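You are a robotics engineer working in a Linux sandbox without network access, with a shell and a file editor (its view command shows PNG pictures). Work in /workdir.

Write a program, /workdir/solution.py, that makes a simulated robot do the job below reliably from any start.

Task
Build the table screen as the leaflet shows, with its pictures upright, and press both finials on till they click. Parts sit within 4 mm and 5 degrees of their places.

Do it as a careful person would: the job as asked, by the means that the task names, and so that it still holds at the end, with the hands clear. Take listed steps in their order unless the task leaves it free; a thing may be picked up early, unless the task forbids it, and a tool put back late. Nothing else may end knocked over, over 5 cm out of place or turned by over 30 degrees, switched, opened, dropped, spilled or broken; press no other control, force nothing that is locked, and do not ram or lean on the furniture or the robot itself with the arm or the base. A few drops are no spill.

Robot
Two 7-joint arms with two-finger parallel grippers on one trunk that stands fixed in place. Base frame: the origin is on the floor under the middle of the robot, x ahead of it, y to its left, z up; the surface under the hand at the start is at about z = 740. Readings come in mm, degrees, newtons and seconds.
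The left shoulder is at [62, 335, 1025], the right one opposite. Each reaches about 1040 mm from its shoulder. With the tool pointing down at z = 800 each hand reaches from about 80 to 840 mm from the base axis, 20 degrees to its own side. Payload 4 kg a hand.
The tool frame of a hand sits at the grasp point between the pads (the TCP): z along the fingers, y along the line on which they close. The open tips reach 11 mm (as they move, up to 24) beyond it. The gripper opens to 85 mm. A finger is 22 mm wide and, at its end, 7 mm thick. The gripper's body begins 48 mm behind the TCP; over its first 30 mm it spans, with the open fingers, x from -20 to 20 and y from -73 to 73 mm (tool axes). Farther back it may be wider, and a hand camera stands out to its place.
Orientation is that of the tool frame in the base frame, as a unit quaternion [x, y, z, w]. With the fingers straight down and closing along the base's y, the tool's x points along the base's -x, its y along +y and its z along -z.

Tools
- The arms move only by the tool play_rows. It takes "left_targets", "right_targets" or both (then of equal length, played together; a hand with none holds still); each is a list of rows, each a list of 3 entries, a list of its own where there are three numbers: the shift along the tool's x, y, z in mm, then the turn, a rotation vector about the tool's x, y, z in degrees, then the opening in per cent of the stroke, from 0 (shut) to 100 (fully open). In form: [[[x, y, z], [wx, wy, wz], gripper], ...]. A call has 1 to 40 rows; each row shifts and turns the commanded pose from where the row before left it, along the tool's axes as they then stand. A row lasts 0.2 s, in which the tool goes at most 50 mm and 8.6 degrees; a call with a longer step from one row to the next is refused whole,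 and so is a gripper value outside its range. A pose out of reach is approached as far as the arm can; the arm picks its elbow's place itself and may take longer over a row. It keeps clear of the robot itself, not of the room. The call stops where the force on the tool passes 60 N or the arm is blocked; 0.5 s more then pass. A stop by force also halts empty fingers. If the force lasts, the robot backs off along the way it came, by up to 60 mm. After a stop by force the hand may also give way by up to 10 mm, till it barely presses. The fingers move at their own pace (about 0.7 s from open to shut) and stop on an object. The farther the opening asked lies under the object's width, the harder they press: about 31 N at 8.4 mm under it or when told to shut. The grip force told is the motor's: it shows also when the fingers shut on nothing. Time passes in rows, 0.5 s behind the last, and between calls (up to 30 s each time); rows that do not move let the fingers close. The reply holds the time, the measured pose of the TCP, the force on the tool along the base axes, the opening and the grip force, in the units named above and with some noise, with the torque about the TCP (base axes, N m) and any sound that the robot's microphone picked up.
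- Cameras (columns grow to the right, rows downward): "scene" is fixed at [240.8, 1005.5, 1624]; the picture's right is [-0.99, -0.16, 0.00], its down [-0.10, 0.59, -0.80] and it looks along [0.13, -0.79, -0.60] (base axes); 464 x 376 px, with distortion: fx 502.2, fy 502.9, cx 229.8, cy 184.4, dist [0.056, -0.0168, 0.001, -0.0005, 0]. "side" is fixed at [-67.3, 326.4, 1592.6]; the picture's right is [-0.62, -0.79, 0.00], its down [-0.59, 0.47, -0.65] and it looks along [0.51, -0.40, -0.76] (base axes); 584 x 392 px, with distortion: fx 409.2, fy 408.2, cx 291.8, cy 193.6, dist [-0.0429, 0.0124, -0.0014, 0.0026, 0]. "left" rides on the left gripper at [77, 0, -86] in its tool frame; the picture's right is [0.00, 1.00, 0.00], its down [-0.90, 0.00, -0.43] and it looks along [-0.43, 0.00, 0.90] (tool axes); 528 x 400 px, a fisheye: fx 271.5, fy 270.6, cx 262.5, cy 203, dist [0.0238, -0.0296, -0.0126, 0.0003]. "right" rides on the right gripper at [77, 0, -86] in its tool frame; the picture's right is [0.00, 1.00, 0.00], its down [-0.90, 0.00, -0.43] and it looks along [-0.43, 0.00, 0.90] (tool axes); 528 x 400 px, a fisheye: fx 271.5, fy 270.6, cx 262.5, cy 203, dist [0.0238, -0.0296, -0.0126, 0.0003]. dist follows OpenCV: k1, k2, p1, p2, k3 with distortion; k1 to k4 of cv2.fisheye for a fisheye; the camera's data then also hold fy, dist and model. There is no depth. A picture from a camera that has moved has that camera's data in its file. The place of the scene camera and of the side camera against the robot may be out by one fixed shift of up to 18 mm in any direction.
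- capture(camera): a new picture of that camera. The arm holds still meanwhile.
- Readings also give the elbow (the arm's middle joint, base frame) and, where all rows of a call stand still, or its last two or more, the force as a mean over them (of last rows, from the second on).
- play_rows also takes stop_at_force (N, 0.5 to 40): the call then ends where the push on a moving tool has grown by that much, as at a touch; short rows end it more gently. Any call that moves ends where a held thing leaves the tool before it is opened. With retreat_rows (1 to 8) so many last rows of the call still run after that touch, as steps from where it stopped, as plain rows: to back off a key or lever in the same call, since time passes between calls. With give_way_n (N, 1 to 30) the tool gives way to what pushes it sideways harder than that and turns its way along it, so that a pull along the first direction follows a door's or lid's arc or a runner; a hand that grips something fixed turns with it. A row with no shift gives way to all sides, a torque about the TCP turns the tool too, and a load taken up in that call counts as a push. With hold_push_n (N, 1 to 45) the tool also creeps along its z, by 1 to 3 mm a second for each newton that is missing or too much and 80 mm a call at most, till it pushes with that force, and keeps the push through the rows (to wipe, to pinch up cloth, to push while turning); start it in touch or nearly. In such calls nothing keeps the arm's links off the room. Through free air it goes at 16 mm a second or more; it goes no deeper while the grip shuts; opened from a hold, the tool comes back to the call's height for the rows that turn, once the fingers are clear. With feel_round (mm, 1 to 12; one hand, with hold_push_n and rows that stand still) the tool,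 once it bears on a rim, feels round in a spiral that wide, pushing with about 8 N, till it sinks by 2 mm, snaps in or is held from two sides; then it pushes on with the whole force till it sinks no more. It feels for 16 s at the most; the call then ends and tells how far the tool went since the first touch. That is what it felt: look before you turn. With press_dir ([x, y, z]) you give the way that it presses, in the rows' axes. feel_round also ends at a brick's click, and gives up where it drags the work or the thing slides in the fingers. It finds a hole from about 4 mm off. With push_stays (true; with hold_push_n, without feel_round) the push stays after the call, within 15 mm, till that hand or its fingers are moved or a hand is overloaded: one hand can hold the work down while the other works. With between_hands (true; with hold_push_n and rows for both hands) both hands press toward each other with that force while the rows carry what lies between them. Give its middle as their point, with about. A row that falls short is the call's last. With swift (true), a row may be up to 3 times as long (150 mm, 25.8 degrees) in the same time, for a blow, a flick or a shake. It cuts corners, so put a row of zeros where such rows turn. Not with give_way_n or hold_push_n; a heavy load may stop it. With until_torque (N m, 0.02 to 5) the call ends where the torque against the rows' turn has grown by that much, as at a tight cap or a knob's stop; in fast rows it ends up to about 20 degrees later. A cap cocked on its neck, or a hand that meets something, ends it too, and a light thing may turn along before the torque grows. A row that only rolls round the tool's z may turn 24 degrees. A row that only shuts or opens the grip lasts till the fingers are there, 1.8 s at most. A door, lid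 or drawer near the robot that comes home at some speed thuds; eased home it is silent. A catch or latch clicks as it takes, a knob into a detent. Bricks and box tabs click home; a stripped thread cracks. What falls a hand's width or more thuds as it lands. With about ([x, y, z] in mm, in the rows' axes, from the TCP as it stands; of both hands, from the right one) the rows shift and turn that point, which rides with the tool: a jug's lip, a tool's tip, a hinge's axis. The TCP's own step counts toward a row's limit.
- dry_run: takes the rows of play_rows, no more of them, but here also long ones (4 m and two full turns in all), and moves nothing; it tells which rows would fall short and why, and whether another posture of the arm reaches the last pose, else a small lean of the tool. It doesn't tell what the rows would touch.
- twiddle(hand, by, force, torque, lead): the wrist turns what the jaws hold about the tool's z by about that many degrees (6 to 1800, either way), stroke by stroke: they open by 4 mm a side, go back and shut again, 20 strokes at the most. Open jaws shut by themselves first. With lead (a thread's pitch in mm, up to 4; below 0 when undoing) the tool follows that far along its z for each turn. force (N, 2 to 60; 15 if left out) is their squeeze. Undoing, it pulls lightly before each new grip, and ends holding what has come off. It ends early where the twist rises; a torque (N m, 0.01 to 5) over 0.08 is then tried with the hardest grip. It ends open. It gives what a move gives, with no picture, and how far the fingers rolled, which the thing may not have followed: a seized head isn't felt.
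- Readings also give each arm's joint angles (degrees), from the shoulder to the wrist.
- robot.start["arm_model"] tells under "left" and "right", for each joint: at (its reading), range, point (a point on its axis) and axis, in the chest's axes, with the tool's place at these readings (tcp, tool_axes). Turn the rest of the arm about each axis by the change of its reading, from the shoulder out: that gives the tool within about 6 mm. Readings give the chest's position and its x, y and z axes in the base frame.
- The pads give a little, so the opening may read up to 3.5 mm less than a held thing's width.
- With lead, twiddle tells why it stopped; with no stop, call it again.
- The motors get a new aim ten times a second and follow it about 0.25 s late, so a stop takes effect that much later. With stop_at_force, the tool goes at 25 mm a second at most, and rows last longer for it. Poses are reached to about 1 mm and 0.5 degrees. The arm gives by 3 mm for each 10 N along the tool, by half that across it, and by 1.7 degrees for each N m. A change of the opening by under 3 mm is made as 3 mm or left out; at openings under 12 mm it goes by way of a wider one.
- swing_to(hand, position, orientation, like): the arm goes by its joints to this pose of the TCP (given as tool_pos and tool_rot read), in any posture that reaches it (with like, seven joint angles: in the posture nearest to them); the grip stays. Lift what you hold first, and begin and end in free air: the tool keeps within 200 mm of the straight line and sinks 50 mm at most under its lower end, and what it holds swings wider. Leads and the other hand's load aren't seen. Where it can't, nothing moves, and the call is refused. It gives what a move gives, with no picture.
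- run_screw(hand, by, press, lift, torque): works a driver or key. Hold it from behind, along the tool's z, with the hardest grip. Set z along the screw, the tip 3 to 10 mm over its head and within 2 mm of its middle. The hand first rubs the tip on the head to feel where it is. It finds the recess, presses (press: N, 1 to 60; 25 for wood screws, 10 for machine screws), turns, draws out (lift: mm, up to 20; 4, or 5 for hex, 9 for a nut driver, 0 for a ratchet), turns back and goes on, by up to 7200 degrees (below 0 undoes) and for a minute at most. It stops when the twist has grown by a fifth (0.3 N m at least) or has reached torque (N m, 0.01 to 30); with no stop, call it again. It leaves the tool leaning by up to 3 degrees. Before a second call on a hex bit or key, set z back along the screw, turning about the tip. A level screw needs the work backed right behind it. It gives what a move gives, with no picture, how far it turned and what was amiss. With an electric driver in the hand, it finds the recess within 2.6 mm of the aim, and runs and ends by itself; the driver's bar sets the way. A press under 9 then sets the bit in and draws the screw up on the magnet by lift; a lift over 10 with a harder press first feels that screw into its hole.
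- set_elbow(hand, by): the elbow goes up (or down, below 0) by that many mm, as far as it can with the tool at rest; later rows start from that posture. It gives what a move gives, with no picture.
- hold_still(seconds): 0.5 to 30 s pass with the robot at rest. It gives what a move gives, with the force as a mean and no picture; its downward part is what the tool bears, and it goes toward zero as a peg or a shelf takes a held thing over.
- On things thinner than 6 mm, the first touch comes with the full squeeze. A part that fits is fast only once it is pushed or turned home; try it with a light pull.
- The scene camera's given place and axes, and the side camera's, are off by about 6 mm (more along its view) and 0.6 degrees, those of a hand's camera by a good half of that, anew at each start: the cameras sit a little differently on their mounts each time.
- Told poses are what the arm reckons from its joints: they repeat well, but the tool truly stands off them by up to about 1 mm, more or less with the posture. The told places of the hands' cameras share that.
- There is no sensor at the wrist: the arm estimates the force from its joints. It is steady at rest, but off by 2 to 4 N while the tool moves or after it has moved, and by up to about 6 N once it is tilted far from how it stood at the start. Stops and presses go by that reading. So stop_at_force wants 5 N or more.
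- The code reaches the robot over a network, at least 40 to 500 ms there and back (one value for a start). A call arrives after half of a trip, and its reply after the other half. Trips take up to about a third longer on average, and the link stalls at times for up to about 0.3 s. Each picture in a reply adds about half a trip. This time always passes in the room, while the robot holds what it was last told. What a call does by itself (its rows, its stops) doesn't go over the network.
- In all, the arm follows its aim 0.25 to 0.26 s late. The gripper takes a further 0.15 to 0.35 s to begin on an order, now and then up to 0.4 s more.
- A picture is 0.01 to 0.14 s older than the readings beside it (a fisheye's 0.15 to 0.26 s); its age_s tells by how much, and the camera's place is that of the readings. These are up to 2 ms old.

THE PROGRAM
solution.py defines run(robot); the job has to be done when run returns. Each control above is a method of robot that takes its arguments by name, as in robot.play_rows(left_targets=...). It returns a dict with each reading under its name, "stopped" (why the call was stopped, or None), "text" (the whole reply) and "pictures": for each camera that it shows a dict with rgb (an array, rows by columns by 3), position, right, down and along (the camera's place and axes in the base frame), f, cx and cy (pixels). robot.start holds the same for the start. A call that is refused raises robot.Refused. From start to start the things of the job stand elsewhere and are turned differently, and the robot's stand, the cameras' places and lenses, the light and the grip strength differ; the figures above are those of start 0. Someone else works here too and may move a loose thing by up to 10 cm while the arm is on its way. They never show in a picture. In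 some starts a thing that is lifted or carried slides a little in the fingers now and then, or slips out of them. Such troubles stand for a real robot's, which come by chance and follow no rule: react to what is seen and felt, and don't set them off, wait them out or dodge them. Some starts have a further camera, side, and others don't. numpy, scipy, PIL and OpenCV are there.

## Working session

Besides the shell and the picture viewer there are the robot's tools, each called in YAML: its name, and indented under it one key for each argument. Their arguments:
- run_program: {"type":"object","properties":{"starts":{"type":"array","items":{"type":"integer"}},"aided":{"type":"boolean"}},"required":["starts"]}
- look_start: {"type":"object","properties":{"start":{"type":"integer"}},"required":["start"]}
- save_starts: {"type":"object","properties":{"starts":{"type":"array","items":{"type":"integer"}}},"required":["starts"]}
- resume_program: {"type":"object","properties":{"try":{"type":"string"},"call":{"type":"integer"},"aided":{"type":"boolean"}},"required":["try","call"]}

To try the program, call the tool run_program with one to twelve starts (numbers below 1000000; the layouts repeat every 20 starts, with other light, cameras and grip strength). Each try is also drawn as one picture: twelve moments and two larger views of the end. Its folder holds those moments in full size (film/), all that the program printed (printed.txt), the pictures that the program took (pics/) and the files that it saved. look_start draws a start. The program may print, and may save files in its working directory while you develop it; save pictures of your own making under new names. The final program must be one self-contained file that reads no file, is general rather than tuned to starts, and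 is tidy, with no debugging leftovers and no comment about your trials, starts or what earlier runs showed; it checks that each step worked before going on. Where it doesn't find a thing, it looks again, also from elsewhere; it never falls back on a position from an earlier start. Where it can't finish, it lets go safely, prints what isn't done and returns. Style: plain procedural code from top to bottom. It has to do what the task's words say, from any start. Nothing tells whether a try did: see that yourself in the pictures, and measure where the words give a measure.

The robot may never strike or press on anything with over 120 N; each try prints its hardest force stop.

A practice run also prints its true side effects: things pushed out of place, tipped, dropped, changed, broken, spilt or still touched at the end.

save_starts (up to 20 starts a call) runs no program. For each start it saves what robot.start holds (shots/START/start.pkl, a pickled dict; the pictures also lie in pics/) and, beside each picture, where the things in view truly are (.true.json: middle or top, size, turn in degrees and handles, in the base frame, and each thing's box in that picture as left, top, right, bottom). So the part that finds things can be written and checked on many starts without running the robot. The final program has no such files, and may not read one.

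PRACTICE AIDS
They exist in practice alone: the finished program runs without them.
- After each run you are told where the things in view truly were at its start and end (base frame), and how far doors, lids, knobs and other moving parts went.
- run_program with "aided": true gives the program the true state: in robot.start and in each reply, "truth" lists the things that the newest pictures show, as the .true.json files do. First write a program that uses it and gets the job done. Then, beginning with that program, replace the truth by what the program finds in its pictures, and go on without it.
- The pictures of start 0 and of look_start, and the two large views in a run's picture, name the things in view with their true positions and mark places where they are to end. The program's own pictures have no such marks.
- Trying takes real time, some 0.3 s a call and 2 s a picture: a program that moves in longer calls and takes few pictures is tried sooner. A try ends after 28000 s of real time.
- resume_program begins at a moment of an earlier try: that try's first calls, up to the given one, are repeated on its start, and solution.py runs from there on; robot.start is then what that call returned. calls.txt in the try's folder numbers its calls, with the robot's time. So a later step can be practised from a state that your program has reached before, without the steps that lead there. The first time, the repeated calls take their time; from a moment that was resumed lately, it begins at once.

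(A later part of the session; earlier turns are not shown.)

run_program:
  starts: [60,61,63,64,65,66,69,70,73,74,77,78]
  aided: true

```text
start 60: the program ran to its end; ended at 1211 s after 529 calls; force stops 0; side effects: none; picture: runs/024_start60/film.png
truly, at the start (base frame, mm): screen base middle [389.0, -7.0, 756.0], turned -127.0 degrees; carved brace middle [415.0, -182.0, 789.0], turned -90.0 degrees; carved brace middle [414.0, -244.0, 789.0], turned -90.0 degrees; carved brace middle [414.0, -306.0, 789.0], turned -90.0 degrees; carved brace middle [414.0, -368.0, 789.0], turned -90.0 degrees; grooved post middle [503.0, -225.0, 851.0], turned 180.0 degrees; grooved post middle [502.0, -325.0, 851.0], turned 180.0 degrees; narrow panel middle [466.0, 300.0, 769.0], turned -91.0 degrees; middle rail middle [406.0, 301.0, 756.0], turned -91.0 degrees; plum blossom panel middle [536.0, 298.0, 801.0], turned -91.0 degrees; top rail middle [336.0, 278.0, 767.0], turned 69.0 degrees; brass finial middle [340.0, -290.0, 758.0], turned 74.0 degrees; brass finial middle [539.0, -268.0, 758.0], turned -62.0 degrees; post board middle [433.0, -275.0, 755.0], turned -90.0 degrees; screen leaflet middle [776.0, -10.0, 873.0], turned -71.0 degrees; panel board middle [441.0, 300.0, 751.0], turned -91.0 degrees
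truly, at the end (base frame, mm): screen base middle [389.0, -7.0, 756.0], turned -127.0 degrees; carved brace middle [367.0, -91.0, 798.0], turned -127.0 degrees; carved brace middle [314.0, -51.0, 798.0], turned 53.0 degrees; carved brace middle [463.0, 38.0, 798.0], turned -126.0 degrees; carved brace middle [410.0, 77.0, 798.0], turned 53.0 degrees; grooved post middle [341.0, -71.0, 854.0], turned 53.0 degrees; grooved post middle [436.0, 57.0, 854.0], turned -126.0 degrees; narrow panel middle [389.0, -7.0, 793.0], turned -127.0 degrees; middle rail middle [389.0, -7.0, 820.0], turned 53.0 degrees; plum blossom panel middle [389.0, -7.0, 879.0], turned -127.0 degrees; top rail middle [389.0, -7.0, 951.0], turned 53.0 degrees; brass finial middle [339.0, -74.0, 960.0], turned -29.0 degrees; brass finial middle [439.0, 60.0, 960.0], turned -75.0 degrees; panel board middle [441.0, 300.0, 751.0], turned -91.0 degrees; post board middle [433.0, -275.0, 755.0], turned -90.0 degrees
Trying again: the brace has slid in the fingers
Trying again: the finial has slid in the fingers
The screen is built.
real 1441 cpu 138 sim 1210.7

start 61: the program ran to its end; ended at 1159 s after 556 calls; force stops 0; side effects: none; picture: runs/024_start61/film.png
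truly, at the start (base frame, mm): screen base middle [329.0, 21.0, 756.0], turned -33.0 degrees; carved brace middle [406.0, -197.0, 789.0], turned -94.0 degrees; carved brace middle [402.0, -259.0, 789.0], turned -94.0 degrees; carved brace middle [398.0, -321.0, 789.0], turned -94.0 degrees; carved brace middle [393.0, -382.0, 789.0], turned -94.0 degrees; grooved post middle [491.0, -246.0, 851.0], turned 176.0 degrees; grooved post middle [484.0, -346.0, 851.0], turned 176.0 degrees; narrow panel middle [457.0, 366.0, 769.0], turned -96.0 degrees; middle rail middle [397.0, 373.0, 756.0], turned -96.0 degrees; plum blossom panel middle [526.0, 358.0, 801.0], turned -96.0 degrees; top rail middle [320.0, 290.0, 767.0], turned -85.0 degrees; brass finial middle [350.0, -190.0, 758.0], turned -109.0 degrees; brass finial middle [569.0, -291.0, 749.0], turned -156.0 degrees; post board middle [418.0, -291.0, 755.0], turned -94.0 degrees; screen leaflet middle [775.0, 24.0, 873.0], turned -95.0 degrees; panel board middle [432.0, 369.0, 751.0], turned -96.0 degrees
truly, at the end (base frame, mm): screen base middle [329.0, 21.0, 756.0], turned -34.0 degrees; carved brace middle [414.0, 5.0, 798.0], turned -34.0 degrees; carved brace middle [377.0, -50.0, 798.0], turned 146.0 degrees; carved brace middle [281.0, 94.0, 798.0], turned -34.0 degrees; carved brace middle [244.0, 38.0, 798.0], turned 146.0 degrees; grooved post middle [396.0, -23.0, 854.0], turned 146.0 degrees; grooved post middle [263.0, 66.0, 854.0], turned -33.0 degrees; narrow panel middle [330.0, 22.0, 793.0], turned -34.0 degrees; middle rail middle [329.0, 21.0, 820.0], turned -34.0 degrees; plum blossom panel middle [328.0, 22.0, 879.0], turned 146.0 degrees; top rail middle [329.0, 22.0, 951.0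], turned -34.0 degrees; brass finial middle [260.0, 68.0, 960.0], turned 32.0 degrees; brass finial middle [399.0, -25.0, 960.0], turned 79.0 degrees; panel board middle [432.0, 369.0, 751.0], turned -96.0 degrees; post board middle [418.0, -291.0, 755.0], turned -94.0 degrees
Trying again: the plum panel slipped out of the left hand
The screen is built.
real 1449 cpu 150 sim 1158.7

start 63: the program ran to its end; ended at 1234 s after 583 calls; force stops 0; side effects: none; picture: runs/024_start63/film.png
truly, at the start (base frame, mm): screen base middle [377.0, 5.0, 756.0], turned 61.0 degrees; carved brace middle [465.0, -253.0, 789.0], turned -90.0 degrees; carved brace middle [465.0, -315.0, 789.0], turned -90.0 degrees; carved brace middle [465.0, -377.0, 789.0], turned -90.0 degrees; carved brace middle [465.0, -439.0, 789.0], turned -90.0 degrees; grooved post middle [554.0, -296.0, 851.0], turned 180.0 degrees; grooved post middle [554.0, -396.0, 851.0], turned 180.0 degrees; narrow panel middle [519.0, 370.0, 769.0], turned -88.0 degrees; middle rail middle [484.0, 292.0, 756.0], turned 90.0 degrees; plum blossom panel middle [589.0, 373.0, 801.0], turned -88.0 degrees; top rail middle [361.0, 299.0, 765.0], turned 67.0 degrees; brass finial middle [593.0, -442.0, 758.0], turned 13.0 degrees; brass finial middle [503.0, -408.0, 758.0], turned -40.0 degrees; post board middle [484.0, -346.0, 755.0], turned -90.0 degrees; screen leaflet middle [803.0, -77.0, 873.0], turned -98.0 degrees
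truly, at the end (base frame, mm): screen base middle [376.0, 6.0, 756.0], turned 62.0 degrees; carved brace middle [367.0, -80.0, 798.0], turned -118.0 degrees; carved brace middle [309.0, -49.0, 798.0], turned 62.0 degrees; carved brace middle [443.0, 61.0, 798.0], turned -118.0 degrees; carved brace middle [385.0, 92.0, 798.0], turned 62.0 degrees; grooved post middle [338.0, -65.0, 854.0], turned 61.0 degrees; grooved post middle [414.0, 76.0, 854.0], turned -118.0 degrees; narrow panel middle [376.0, 6.0, 793.0], turned -118.0 degrees; middle rail middle [377.0, 6.0, 820.0], turned 62.0 degrees; plum blossom panel middle [377.0, 6.0, 879.0], turned -118.0 degrees; top rail middle [376.0, 6.0, 951.0], turned 62.0 degrees; brass finial middle [337.0, -68.0, 960.0], turned -51.0 degrees; brass finial middle [416.0, 79.0, 960.0], turned -66.0 degrees; panel board middle [494.0, 369.0, 751.0], turned -88.0 degrees; post board middle [484.0, -346.0, 755.0], turned -90.0 degrees
Trying again: the plum panel has slid in the fingers
Trying again: the finial slipped out of the right hand
The screen is built.
real 1542 cpu 164 sim 1233.7

start 64: the program ran to its end; ended at 1070 s after 532 calls; force stops 0; side effects: none; picture: runs/024_start64/film.png
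truly, at the start (base frame, mm): screen base middle [479.0, 102.0, 756.0], turned -102.0 degrees; carved brace middle [468.0, -188.0, 789.0], turned -88.0 degrees; carved brace middle [470.0, -250.0, 789.0], turned -88.0 degrees; carved brace middle [473.0, -312.0, 789.0], turned -88.0 degrees; carved brace middle [475.0, -374.0, 789.0], turned -88.0 degrees; grooved post middle [558.0, -228.0, 851.0], turned -178.0 degrees; grooved post middle [562.0, -328.0, 851.0], turned -178.0 degrees; narrow panel middle [506.0, 415.0, 769.0], turned -88.0 degrees; middle rail middle [456.0, 330.0, 756.0], turned -84.0 degrees; plum blossom panel middle [575.0, 417.0, 801.0], turned -88.0 degrees; top rail middle [381.0, 411.0, 767.0], turned -88.0 degrees; brass finial middle [619.0, -214.0, 751.0], turned -37.0 degrees; brass finial middle [385.0, -249.0, 758.0], turned -8.0 degrees; post board middle [490.0, -280.0, 755.0], turned -88.0 degrees; panel board middle [481.0, 414.0, 751.0], turned -88.0 degrees; screen leaflet middle [796.0, 44.0, 873.0], turned -103.0 degrees
truly, at the end (base frame, mm): screen base middle [479.0, 102.0, 756.0], turned -102.0 degrees; carved brace middle [495.0, 17.0, 798.0], turned -102.0 degrees; carved brace middle [430.0, 31.0, 798.0], turned 78.0 degrees; carved brace middle [527.0, 174.0, 798.0], turned -101.0 degrees; carved brace middle [462.0, 187.0, 798.0], turned 79.0 degrees; grooved post middle [463.0, 24.0, 854.0], turned 78.0 degrees; grooved post middle [495.0, 181.0, 854.0], turned -102.0 degrees; narrow panel middle [479.0, 102.0, 793.0], turned -102.0 degrees; middle rail middle [479.0, 102.0, 820.0], turned -101.0 degrees; plum blossom panel middle [478.0, 103.0, 879.0], turned -102.0 degrees; top rail middle [478.0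, 102.0, 951.0], turned -102.0 degrees; brass finial middle [496.0, 184.0, 960.0], turned -139.0 degrees; brass finial middle [462.0, 21.0, 960.0], turned 41.0 degrees; panel board middle [480.0, 414.0, 751.0], turned -88.0 degrees; post board middle [490.0, -280.0, 755.0], turned -88.0 degrees
The screen is built.
real 1520 cpu 182 sim 1069.4

start 65: the program ran to its end; ended at 1377 s after 668 calls; force stops 0; side effects: none; picture: runs/024_start65/film.png
truly, at the start (base frame, mm): screen base middle [498.0, 10.0, 756.0], turned 15.0 degrees; carved brace middle [486.0, -240.0, 789.0], turned -97.0 degrees; carved brace middle [478.0, -302.0, 789.0], turned -97.0 degrees; carved brace middle [470.0, -363.0, 789.0], turned -97.0 degrees; carved brace middle [463.0, -425.0, 789.0], turned -97.0 degrees; grooved post middle [568.0, -294.0, 851.0], turned 173.0 degrees; grooved post middle [556.0, -393.0, 851.0], turned 173.0 degrees; narrow panel middle [509.0, 379.0, 769.0], turned -86.0 degrees; middle rail middle [450.0, 422.0, 756.0], turned 71.0 degrees; plum blossom panel middle [579.0, 384.0, 801.0], turned -86.0 degrees; top rail middle [385.0, 242.0, 765.0], turned 12.0 degrees; brass finial middle [648.0, -315.0, 749.0], turned -168.0 degrees; brass finial middle [515.0, -379.0, 758.0], turned 146.0 degrees; post board middle [492.0, -335.0, 755.0], turned -97.0 degrees
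truly, at the end (base frame, mm): screen base middle [499.0, 10.0, 756.0], turned 15.0 degrees; carved brace middle [430.0, -43.0, 798.0], turned -165.0 degrees; carved brace middle [413.0, 21.0, 798.0], turned 15.0 degrees; carved brace middle [584.0, -1.0, 798.0], turned -165.0 degrees; carved brace middle [567.0, 62.0, 798.0], turned 15.0 degrees; grooved post middle [422.0, -11.0, 855.0], turned 15.0 degrees; grooved post middle [576.0, 30.0, 855.0], turned -165.0 degrees; narrow panel middle [499.0, 10.0, 793.0], turned 15.0 degrees; middle rail middle [498.0, 10.0, 820.0], turned -165.0 degrees; plum blossom panel middle [499.0, 10.0, 879.0], turned -165.0 degrees; top rail middle [499.0, 10.0, 951.0], turned 15.0 degrees; brass finial middle [418.0, -12.0, 960.0], turned 132.0 degrees; brass finial middle [579.0, 31.0, 960.0], turned -99.0 degrees; panel board middle [484.0, 377.0, 751.0], turned -86.0 degrees; post board middle [492.0, -335.0, 755.0], turned -97.0 degrees
Trying again: the brace has slid in the fingers
Trying again: the brace has slid in the fingers
The screen is built.
real 1712 cpu 181 sim 1376.7

start 66: the program ran to its end; ended at 1123 s after 582 calls; force stops 0; side effects: none; picture: runs/024_start66/film.png
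truly, at the start (base frame, mm): screen base middle [404.0, 25.0, 756.0], turned 56.0 degrees; carved brace middle [427.0, -177.0, 789.0], turned -90.0 degrees; carved brace middle [427.0, -239.0, 789.0], turned -90.0 degrees; carved brace middle [427.0, -301.0, 789.0], turned -90.0 degrees; carved brace middle [427.0, -363.0, 789.0], turned -90.0 degrees; grooved post middle [515.0, -220.0, 851.0], turned -180.0 degrees; grooved post middle [515.0, -320.0, 851.0], turned -180.0 degrees; narrow panel middle [454.0, 327.0, 769.0], turned -83.0 degrees; middle rail middle [391.0, 336.0, 756.0], turned -98.0 degrees; plum blossom panel middle [524.0, 335.0, 801.0], turned -83.0 degrees; top rail middle [310.0, 422.0, 767.0], turned -112.0 degrees; brass finial middle [311.0, -292.0, 749.0], turned 76.0 degrees; brass finial middle [389.0, -326.0, 758.0], turned 121.0 degrees; post board middle [445.0, -270.0, 755.0], turned -90.0 degrees; panel board middle [430.0, 324.0, 751.0], turned -83.0 degrees; screen leaflet middle [766.0, 27.0, 873.0], turned -104.0 degrees
truly, at the end (base frame, mm): screen base middle [403.0, 25.0, 756.0], turned 57.0 degrees; carved brace middle [387.0, -60.0, 798.0], turned -124.0 degrees; carved brace middle [332.0, -23.0, 798.0], turned 56.0 degrees; carved brace middle [475.0, 74.0, 798.0], turned -123.0 degrees; carved brace middle [420.0, 110.0, 798.0], turned 56.0 degrees; grooved post middle [359.0, -42.0, 855.0], turned 56.0 degrees; grooved post middle [447.0, 92.0, 855.0], turned -123.0 degrees; narrow panel middle [404.0, 25.0, 793.0], turned -123.0 degrees; middle rail middle [403.0, 25.0, 820.0], turned -123.0 degrees; plum blossom panel middle [404.0, 25.0, 879.0], turned -123.0 degrees; top rail middle [404.0, 25.0,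 951.0], turned -123.0 degrees; brass finial middle [449.0, 94.0, 960.0], turned -86.0 degrees; brass finial middle [358.0, -44.0, 960.0], turned -87.0 degrees; panel board middle [429.0, 324.0, 751.0], turned -83.0 degrees; post board middle [445.0, -270.0, 755.0], turned -90.0 degrees
The screen is built.
real 1433 cpu 146 sim 1123.3

start 69: the program ran to its end; ended at 1253 s after 626 calls; force stops 0; side effects: none; picture: runs/024_start69/film.png
truly, at the start (base frame, mm): screen base middle [503.0, 25.0, 756.0], turned -83.0 degrees; carved brace middle [449.0, -180.0, 789.0], turned -99.0 degrees; carved brace middle [439.0, -241.0, 789.0], turned -99.0 degrees; carved brace middle [428.0, -302.0, 789.0], turned -99.0 degrees; carved brace middle [418.0, -363.0, 789.0], turned -99.0 degrees; grooved post middle [529.0, -237.0, 851.0], turned 171.0 degrees; grooved post middle [513.0, -335.0, 851.0], turned 171.0 degrees; narrow panel middle [507.0, 388.0, 769.0], turned -106.0 degrees; middle rail middle [449.0, 405.0, 756.0], turned -106.0 degrees; plum blossom panel middle [574.0, 369.0, 801.0], turned -106.0 degrees; top rail middle [387.0, 424.0, 767.0], turned -106.0 degrees; brass finial middle [603.0, -344.0, 749.0], turned 153.0 degrees; brass finial middle [368.0, -427.0, 749.0], turned 79.0 degrees; post board middle [452.0, -274.0, 755.0], turned -99.0 degrees; screen leaflet middle [771.0, 96.0, 873.0], turned -86.0 degrees; panel board middle [483.0, 395.0, 751.0], turned -106.0 degrees
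truly, at the end (base frame, mm): screen base middle [502.0, 25.0, 756.0], turned -83.0 degrees; carved brace middle [545.0, -50.0, 798.0], turned -83.0 degrees; carved brace middle [479.0, -59.0, 798.0], turned 97.0 degrees; carved brace middle [525.0, 109.0, 797.0], turned -83.0 degrees; carved brace middle [459.0, 100.0, 798.0], turned 97.0 degrees; grooved post middle [512.0, -54.0, 854.0], turned 97.0 degrees; grooved post middle [492.0, 105.0, 854.0], turned -83.0 degrees; narrow panel middle [502.0, 25.0, 793.0], turned -83.0 degrees; middle rail middle [502.0, 25.0, 820.0], turned -83.0 degrees; plum blossom panel middle [502.0, 25.0, 879.0], turned -83.0 degrees; top rail middle [502.0, 25.0, 951.0], turned -83.0 degrees; brass finial middle [492.0, 108.0, 961.0], turned -62.0 degrees; brass finial middle [513.0, -58.0, 960.0], turned 29.0 degrees; panel board middle [483.0, 395.0, 751.0], turned -106.0 degrees; post board middle [452.0, -274.0, 755.0], turned -99.0 degrees
Trying again: the finial slipped out of the right hand
Trying again: the left hand has no clear way out
Trying again: the left hand has no clear way out
Trying again: the left hand has no clear way out
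The screen is built.
real 1544 cpu 189 sim 1253.3

start 70: the program ran to its end; ended at 2853 s after 1162 calls; force stops 0; side effects: none; picture: runs/024_start70/film.png
truly, at the start (base frame, mm): screen base middle [442.0, -91.0, 756.0], turned -101.0 degrees; carved brace middle [399.0, -255.0, 789.0], turned -85.0 degrees; carved brace middle [404.0, -317.0, 789.0], turned -85.0 degrees; carved brace middle [409.0, -379.0, 789.0], turned -85.0 degrees; carved brace middle [414.0, -441.0, 789.0], turned -85.0 degrees; grooved post middle [491.0, -291.0, 851.0], turned -175.0 degrees; grooved post middle [499.0, -391.0, 851.0], turned -175.0 degrees; narrow panel middle [454.0, 305.0, 769.0], turned -70.0 degrees; middle rail middle [370.0, 361.0, 756.0], turned 138.0 degrees; plum blossom panel middle [520.0, 329.0, 801.0], turned -70.0 degrees; top rail middle [337.0, 261.0, 767.0], turned -70.0 degrees; brass finial middle [454.0, -408.0, 758.0], turned -15.0 degrees; brass finial middle [503.0, -445.0, 758.0], turned -149.0 degrees; post board middle [425.0, -346.0, 755.0], turned -85.0 degrees; screen leaflet middle [723.0, -56.0, 873.0], turned -84.0 degrees; panel board middle [431.0, 296.0, 751.0], turned -70.0 degrees
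truly, at the end (base frame, mm): screen base middle [443.0, -91.0, 756.0], turned -101.0 degrees; carved brace middle [460.0, -176.0, 798.0], turned -101.0 degrees; carved brace middle [395.0, -163.0, 798.0], turned 79.0 degrees; carved brace middle [491.0, -19.0, 798.0], turned -101.0 degrees; carved brace middle [426.0, -6.0, 798.0], turned 79.0 degrees; grooved post middle [428.0, -170.0, 855.0], turned 79.0 degrees; grooved post middle [459.0, -13.0, 855.0], turned -101.0 degrees; narrow panel middle [443.0, -91.0, 793.0], turned -101.0 degrees; middle rail middle [443.0, -91.0, 820.0], turned 79.0 degrees; plum blossom panel middle [443.0, -92.0, 879.0], turned 79.0 degrees; top rail middle [443.0, -92.0, 951.0], turned -101.0 degrees; brass finial middle [427.0, -173.0, 960.0], turned -109.0 degrees; brass finial middle [459.0, -10.0, 960.0], turned -154.0 degrees; post board middle [425.0, -346.0, 755.0], turned -85.0 degrees; panel board middle [431.0, 296.0, 751.0], turned -70.0 degrees
Trying again: the post has slid in the fingers
Trying again: the middle rail slipped out of the left hand
Trying again: no hand can bring the middle rail to its seat
Trying again: no hand can bring the middle rail to its seat
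Trying again: no hand can bring the middle rail to its seat
Trying again: the middle rail slipped out of the left hand
Trying again: the middle rail slipped out of the left hand
Trying again: the top rail slipped out of the left hand
Trying again: the finial has slid in the fingers
The screen is built.
real 2677 cpu 412 sim 2853.1

start 73: the program ran to its end; ended at 1087 s after 540 calls; force stops 0; side effects: none; picture: runs/024_start73/film.png
truly, at the start (base frame, mm): screen base middle [442.0, 96.0, 756.0], turned -39.0 degrees; carved brace middle [433.0, -177.0, 789.0], turned -94.0 degrees; carved brace middle [429.0, -239.0, 789.0], turned -94.0 degrees; carved brace middle [424.0, -301.0, 789.0], turned -94.0 degrees; carved brace middle [420.0, -363.0, 789.0], turned -94.0 degrees; grooved post middle [518.0, -226.0, 851.0], turned 176.0 degrees; grooved post middle [511.0, -326.0, 851.0], turned 176.0 degrees; narrow panel middle [467.0, 394.0, 769.0], turned -109.0 degrees; middle rail middle [511.0, 484.0, 756.0], turned 163.0 degrees; plum blossom panel middle [533.0, 371.0, 801.0], turned -109.0 degrees; top rail middle [314.0, 456.0, 764.0], turned -123.0 degrees; brass finial middle [317.0, -175.0, 749.0], turned -116.0 degrees; brass finial middle [521.0, -185.0, 758.0], turned 109.0 degrees; post board middle [445.0, -271.0, 755.0], turned -94.0 degrees; screen leaflet middle [778.0, 90.0, 873.0], turned -83.0 degrees
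truly, at the end (base frame, mm): screen base middle [443.0, 96.0, 756.0], turned -39.0 degrees; carved brace middle [526.0, 72.0, 798.0], turned -39.0 degrees; carved brace middle [401.0, 172.0, 798.0], turned -39.0 degrees; carved brace middle [360.0, 121.0, 798.0], turned 141.0 degrees; grooved post middle [505.0, 46.0, 854.0], turned 141.0 degrees; grooved post middle [380.0, 147.0, 854.0], turned -39.0 degrees; narrow panel middle [443.0, 97.0, 793.0], turned -39.0 degrees; middle rail middle [443.0, 96.0, 820.0], turned 141.0 degrees; plum blossom panel middle [443.0, 96.0, 879.0], turned 141.0 degrees; top rail middle [442.0, 96.0, 951.0], turned 141.0 degrees; brass finial middle [508.0, 44.0, 960.0], turned -77.0 degrees; brass finial middle [378.0, 149.0, 960.0], turned -77.0 degrees; panel board middle [444.0, 402.0, 751.0], turned -109.0 degrees; post board middle [445.0, -271.0, 755.0], turned -94.0 degrees
The screen is built.
real 1460 cpu 143 sim 1086.5

start 74: the program ran to its end; ended at 999 s after 530 calls; force stops 0; side effects: none; picture: runs/024_start74/film.png
truly, at the start (base frame, mm): screen base middle [525.0, 57.0, 756.0], turned 49.0 degrees; carved brace middle [527.0, -177.0, 789.0], turned -90.0 degrees; carved brace middle [527.0, -239.0, 789.0], turned -90.0 degrees; carved brace middle [527.0, -301.0, 789.0], turned -90.0 degrees; carved brace middle [527.0, -363.0, 789.0], turned -90.0 degrees; grooved post middle [615.0, -220.0, 851.0], turned -180.0 degrees; grooved post middle [615.0, -320.0, 851.0], turned -180.0 degrees; narrow panel middle [565.0, 354.0, 769.0], turned -88.0 degrees; middle rail middle [481.0, 425.0, 756.0], turned 137.0 degrees; plum blossom panel middle [635.0, 356.0, 801.0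], turned -88.0 degrees; top rail middle [544.0, 226.0, 765.0], turned -168.0 degrees; brass finial middle [594.0, -405.0, 749.0], turned -122.0 degrees; brass finial middle [452.0, -376.0, 758.0], turned -80.0 degrees; post board middle [545.0, -270.0, 755.0], turned -90.0 degrees; panel board middle [540.0, 354.0, 751.0], turned -88.0 degrees
truly, at the end (base frame, mm): screen base middle [524.0, 57.0, 756.0], turned 49.0 degrees; carved brace middle [497.0, -25.0, 798.0], turned -131.0 degrees; carved brace middle [447.0, 18.0, 798.0], turned 49.0 degrees; carved brace middle [601.0, 96.0, 798.0], turned -131.0 degrees; carved brace middle [551.0, 140.0, 798.0], turned 49.0 degrees; grooved post middle [471.0, -3.0, 855.0], turned 49.0 degrees; grooved post middle [576.0, 118.0, 855.0], turned -130.0 degrees; narrow panel middle [524.0, 57.0, 793.0], turned -131.0 degrees; middle rail middle [524.0, 58.0, 820.0], turned 49.0 degrees; plum blossom panel middle [524.0, 58.0, 879.0], turned -131.0 degrees; top rail middle [523.0, 57.0, 951.0], turned -131.0 degrees; brass finial middle [578.0, 120.0, 960.0], turned -135.0 degrees; brass finial middle [469.0, -6.0, 960.0], turned -122.0 degrees; post board middle [545.0, -270.0, 755.0], turned -90.0 degrees; panel board middle [540.0, 354.0, 751.0], turned -88.0 degrees
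The screen is built.
real 1400 cpu 147 sim 998.7

start 77: the program ran to its end; ended at 1111 s after 534 calls; force stops 0; side effects: none; picture: runs/024_start77/film.png
truly, at the start (base frame, mm): screen base middle [383.0, 30.0, 756.0], turned 174.0 degrees; carved brace middle [435.0, -138.0, 789.0], turned -84.0 degrees; carved brace middle [441.0, -200.0, 789.0], turned -84.0 degrees; carved brace middle [447.0, -262.0, 789.0], turned -84.0 degrees; carved brace middle [453.0, -324.0, 789.0], turned -84.0 degrees; grooved post middle [528.0, -173.0, 851.0], turned -174.0 degrees; grooved post middle [537.0, -272.0, 851.0], turned -174.0 degrees; narrow panel middle [519.0, 418.0, 769.0], turned -91.0 degrees; middle rail middle [433.0, 360.0, 756.0], turned 93.0 degrees; plum blossom panel middle [589.0, 418.0, 801.0], turned -91.0 degrees; top rail middle [332.0, 299.0, 749.0], turned -94.0 degrees; brass finial middle [367.0, -146.0, 758.0], turned -59.0 degrees; brass finial middle [365.0, -350.0, 758.0], turned -144.0 degrees; post board middle [463.0, -229.0, 755.0], turned -84.0 degrees; screen leaflet middle [770.0, 118.0, 873.0], turned -92.0 degrees
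truly, at the end (base frame, mm): screen base middle [383.0, 30.0, 756.0], turned 174.0 degrees; carved brace middle [466.0, 55.0, 798.0], turned -6.0 degrees; carved brace middle [459.0, -11.0, 798.0], turned 174.0 degrees; carved brace middle [307.0, 70.0, 798.0], turned -6.0 degrees; carved brace middle [300.0, 5.0, 798.0], turned 174.0 degrees; grooved post middle [462.0, 22.0, 854.0], turned 174.0 degrees; grooved post middle [304.0, 38.0, 854.0], turned -6.0 degrees; narrow panel middle [383.0, 30.0, 793.0], turned -6.0 degrees; middle rail middle [383.0, 29.0, 820.0], turned 174.0 degrees; plum blossom panel middle [383.0, 29.0, 879.0], turned -6.0 degrees; top rail middle [383.0, 30.0, 951.0], turned 174.0 degrees; brass finial middle [300.0, 38.0, 960.0], turned -89.0 degrees; brass finial middle [466.0, 21.0, 960.0], turned -73.0 degrees; panel board middle [494.0, 419.0, 751.0], turned -91.0 degrees; post board middle [463.0, -229.0, 755.0], turned -84.0 degrees
The screen is built.
real 1420 cpu 128 sim 1111.4

start 78: the program ran to its end; ended at 1105 s after 542 calls; force stops 0; side effects: none; picture: runs/024_start78/film.png
truly, at the start (base frame, mm): screen base middle [442.0, 5.0, 756.0], turned 9.0 degrees; carved brace middle [530.0, -188.0, 789.0], turned -95.0 degrees; carved brace middle [524.0, -250.0, 789.0], turned -95.0 degrees; carved brace middle [519.0, -312.0, 789.0], turned -95.0 degrees; carved brace middle [513.0, -373.0, 789.0], turned -95.0 degrees; grooved post middle [614.0, -239.0, 851.0], turned 175.0 degrees; grooved post middle [605.0, -339.0, 851.0], turned 175.0 degrees; narrow panel middle [551.0, 325.0, 769.0], turned -107.0 degrees; middle rail middle [493.0, 342.0, 756.0], turned -107.0 degrees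; plum blossom panel middle [617.0, 304.0, 801.0], turned -107.0 degrees; top rail middle [424.0, 394.0, 767.0], turned 44.0 degrees; brass finial middle [675.0, -130.0, 749.0], turned -122.0 degrees; brass finial middle [648.0, -283.0, 758.0], turned 102.0 degrees; post board middle [540.0, -282.0, 755.0], turned -95.0 degrees; panel board middle [527.0, 332.0, 751.0], turned -107.0 degrees
truly, at the end (base frame, mm): screen base middle [443.0, 4.0, 756.0], turned 9.0 degrees; carved brace middle [369.0, -41.0, 798.0], turned -171.0 degrees; carved brace middle [359.0, 25.0, 798.0], turned 9.0 degrees; carved brace middle [527.0, -16.0, 798.0], turned -171.0 degrees; carved brace middle [517.0, 49.0, 798.0], turned 9.0 degrees; grooved post middle [364.0, -8.0, 855.0], turned 9.0 degrees; grooved post middle [522.0, 16.0, 855.0], turned -171.0 degrees; narrow panel middle [443.0, 5.0, 793.0], turned 8.0 degrees; middle rail middle [443.0, 4.0, 820.0], turned 8.0 degrees; plum blossom panel middle [443.0, 4.0, 879.0], turned -171.0 degrees; top rail middle [443.0, 4.0, 951.0], turned 9.0 degrees; brass finial middle [360.0, -8.0, 960.0], turned 0.0 degrees; brass finial middle [525.0, 17.0, 960.0], turned -119.0 degrees; panel board middle [527.0, 332.0, 751.0], turned -107.0 degrees; post board middle [540.0, -282.0, 755.0], turned -95.0 degrees
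The screen is built.
real 1392 cpu 128 sim 1104.7
```

```bash
cd /workdir; echo; tail -45 runs/024_start69/notes.txt | cut -c1-230; echo; grep -n "brace" runs/024_start73/notes.txt | grep seat | cut -c1-200; for r in runs/024_*; do echo $r $(grep -c snap $r/notes.txt); done
```

```text
[419 t754] seat l top rail 0.0 0.86 d [-0.2  0.1  0.2 -0.1  0.1  0.3] E[-0.7 -0.2  0.2] y0.3 t0.0/0 | base E[-0.8  0.9  0.8] y0.3 t0.0/0 p[ 0. -0.] p[-0. -0.]
[428 t772] around - finial 0.0 0.71 d [ 1.  -5.8 55.4  3.9  0.  -0.1] E[0.1 1.1 0.3] y88.9 t89.0/88 
[432 t796] close r finial [1.43 0.34] 0.69 d [ 0.   0.3  1.4 -0.3 -0.   0. ] E[-1.3  1.2  0.3] y89.2 t89.0/88 
[436 t803] grip r finial 17.8 cost -10.470039790970297
[441 t816] LAID DOWN
[450 t832] around - finial 0.0 0.69 d [-0.   1.1 -0.7 -1.5 -0.   0. ] E[-0.1  0.9  0.3] y89.2 t89.0/89 
[454 t841] close r finial [0.74 0.8 ] 0.71 d [-0.  -0.4 -0.6 -0.8 -0.   0. ] E[-0.2  1.6  0.3] y90.0 t89.0/89 
[458 t848] grip r finial 17.5 cost 0.0
[459 t850] stop: stopped in row 11 (right hand): the held thing left the tool; the commanded pose is now the measured one ['stopped in row 11 (right hand): the held thing left the tool; the commanded pose is now the measured one']
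[459 t850] fit_part TROUBLE the finial slipped out of the right hand
[486 t938] survey [('base', 0), ('brace', 0.84), ('brace', 0.85), ('brace', 0.84), ('brace', 0.92), ('post', 0.87), ('post', 0.82), ('narrow p', 0.86), ('middle r', 0.71), ('plum pan', 0.87), ('top rail', 0.64), ('leaflet', 0.82),
[495 t974] around - finial 0.0 0.73 d [-1.1 -0.  -0.5  1.1 -6.1 -0.1] E[-1.2  1.8  0.7] y90.2 t83.2/88 
[499 t985] close r finial [0.96 1.03] 0.84 d [ 0.1  0.7  0.7  1.   0.  -0.1] E[-2.   1.3  0.7] y89.2 t83.2/88 
[503 t992] grip r finial 17.5 cost 0.5
[514 t1012] meas r finial 1.0 0.73 d [-0.8 -0.8  0.7  0.   5.7 -0.2] E[-0.  -1.   1.7] y68.0 t5.7/5 | base E[ 0.1 -0.6  1.9] y-0.0 t0.1/0 p[-0.5 -0.4] p[ 0.2 -0.2]
[518 t1014] meas r finial 1.0 0.76 d [-0.6  0.2 -0.5 -0.1 -1.   0.1] E[-0.3 -1.3  0.8] y-112.7 t1.0/1 | base E[ 0.  -0.8  1.6] y0.1 t0.0/0 p[-0.4 -0.3] p[ 0.2 -0.3]
[523 t1020] meas r finial 1.0 0.76 d [0.1 0.4 0.1 0.1 0.6 0.1] E[-0.8 -0.4  1.1] y65.3 t0.7/1 | base E[ 0.  -0.4  1.2] y-0.1 t0.0/0 p[-0.4 -0.3] p[ 0.3 -0.2]
[528 t1025] meas r finial 1.0 0.77 d [ 0.2 -0.5 -0.3 -0.  -1.1 -0. ] E[-0.3 -1.   0.6] y-113.6 t1.0/1 | base E[ 0.5 -0.   1. ] y-0.1 t0.0/0 p[-0.3 -0.3] p[ 0.3 -0.2]
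[532 t1030] meas r finial 1.0 0.73 d [0.3 0.3 0.7 0.1 2.7 0.1] E[-0.5 -0.3  1.1] y90.5 t1.7/1 | base E[ 0.3 -0.   1.1] y-0.1 t0.0/0 p[-0.  -0.3] p[ 0.4 -0.3]
[533 t1035] stop: None ['heard: snap'] [[0.5, 0.1, 2.1], [0.4, 0.8, 20.1]]
[540 t1043] seat r finial 0.0 0.63 d [-1.5  0.8  3.9 -0.  -0.2 -0.1] E[-0.7 -0.2  0.1] y-169.8 t0.0/0 | base E[ 0.2 -0.7  1.1] y0.1 t0.0/0 p[0. 0.] p[0. 0.]
[551 t1060] around - finial 0.0 0.77 d [ 0.8 -0.   2.1  1.9 -0.1 -0. ] E[-0.4  1.6  2.4] y115.9 t1.2/0 
[555 t1071] close r finial [1.07 0.34] 0.71 d [-1.  -0.3 -0.  -0.   0.   0.3] E[-1.4  1.7  2.4] y116.3 t1.2/0 
[559 t1077] grip r finial 17.5 cost 6.0
[562 t1082] REFUSED swing_to it found no way there; nothing moved
[564 t1086] REFUSED swing_to it found no way there; nothing moved
[567 t1092] REFUSED swing_to it found no way there; nothing moved
[568 t1092] REFUSED swing_to it found no way there; nothing moved
[572 t1126] seat_part TROUBLE the left hand has no clear way out
[572 t1126] fit_part TROUBLE the left hand has no clear way out
[572 t1126] seat_part TROUBLE the left hand has no clear way out
[572 t1126] fit_part TROUBLE the left hand has no clear way out
[572 t1126] seat_part TROUBLE the left hand has no clear way out
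[572 t1126] fit_part TROUBLE the left hand has no clear way out
[574 t1141] REFUSED swing_to it found no way there; nothing moved
[575 t1141] REFUSED swing_to it found no way there; nothing moved
[578 t1147] REFUSED swing_to it found no way there; nothing moved
[581 t1153] REFUSED swing_to it found no way there; nothing moved
[582 t1153] REFUSED swing_to it found no way there; nothing moved
[598 t1200] survey [('base', 0), ('brace', 0.84), ('brace', 0.85), ('brace', 0.84), ('brace', 0.92), ('post', 0.87), ('post', 0.82), ('narrow p', 0.86), ('middle r', 0.71), ('plum pan', 0.87), ('top rail', 0.64), ('leaflet', 0.82)
[603 t1215] meas r finial 1.0 0.76 d [-2.3 -0.8 -0.9 -0.  -4.6  0. ] E[-0.6 -1.1  0.9] y-14.0 t4.7/1 | base E[-1.3  0.4  0.9] y0.3 t0.1/0 p[ 0.  -0.3] p[-0.2 -0.1]
[608 t1220] meas r finial 1.0 0.79 d [-0.  -0.1  0.1  0.   0.5 -0. ] E[-1.  -1.1  0.3] y166.2 t0.5/4 | base E[-1.4  0.6  1.2] y0.3 t0.1/0 p[ 0.  -0.4] p[ 0.  -0.3]
[613 t1226] meas r finial 1.0 0.74 d [-0.3  0.  -0.3  0.  -0.3  0. ] E[-0.7 -1.1  0.3] y49.9 t0.3/3 | base E[-1.4  0.5  0.7] y0.2 t0.1/0 p[ 0.  -0.1] p[-0.1 -0.2]
[617 t1232] meas r finial 1.0 0.52 d [-4.8 -0.1 -2.9  0.   1.9 -0. ] E[-0.6 -6.2 -3.6] y172.8 t1.9/1 | base E[-1.4  0.6  0.8] y0.2 t0.1/0 p[ 0.  -0.2] p[-0.  -0.3]
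[624 t1244] seat r finial 0.0 0.56 d [ 5.2  0.8  2.3  0.4 -1.8  0.2] E[-2.1  0.9 -1.5] y178.4 t0.1/0 | base E[-1.4  1.3  0.7] y0.3 t0.1/0 p[0. 0.] p[0. 0.]

7:[61 t152] seat r brace 0.0 0.83 d [ 0.1  0.5 -0.5 -0.   0.3  0.2] E[-0.4 -0.8 -1. ] y0.0 t0.0/0 | base E[-0.4 -0.1 -0.1] y0.0 t0.0/0
13:[94 t210] seat r brace 0.0 0.77 d [-0.6 -0.2  1.1 -0.  -0.2 -0.1] E[ 0.3 -0.4 -0.5] y0.0 t0.0/0 | base E[-0.1 -0.5  0.3] y0.0 t0.0/0
19:[132 t282] seat r brace 0.0 0.59 d [ 0.8  0.3  0.   0.2  0.1 -0.3] E[ 0.8 -0.1 -0.6] y0.0 t0.0/0 | base E[ 0.2 -0.1  0.3] y0.0 t0.0/0
25:[167 t340] seat r brace 0.0 0.71 d [-0.1  0.2  0.2 -0.  -0.   0.2] E[-0.4 -0.6 -0.9] y0.0 t0.0/0 | base E[-0.4 -0.3  0. ] y0.0 t0.0/0
runs/024_start60 2
runs/024_start61 2
runs/024_start63 2
runs/024_start64 2
runs/024_start65 2
runs/024_start66 2
runs/024_start69 1
runs/024_start70 2
runs/024_start73 2
runs/024_start74 2
runs/024_start77 2
runs/024_start78 2
```

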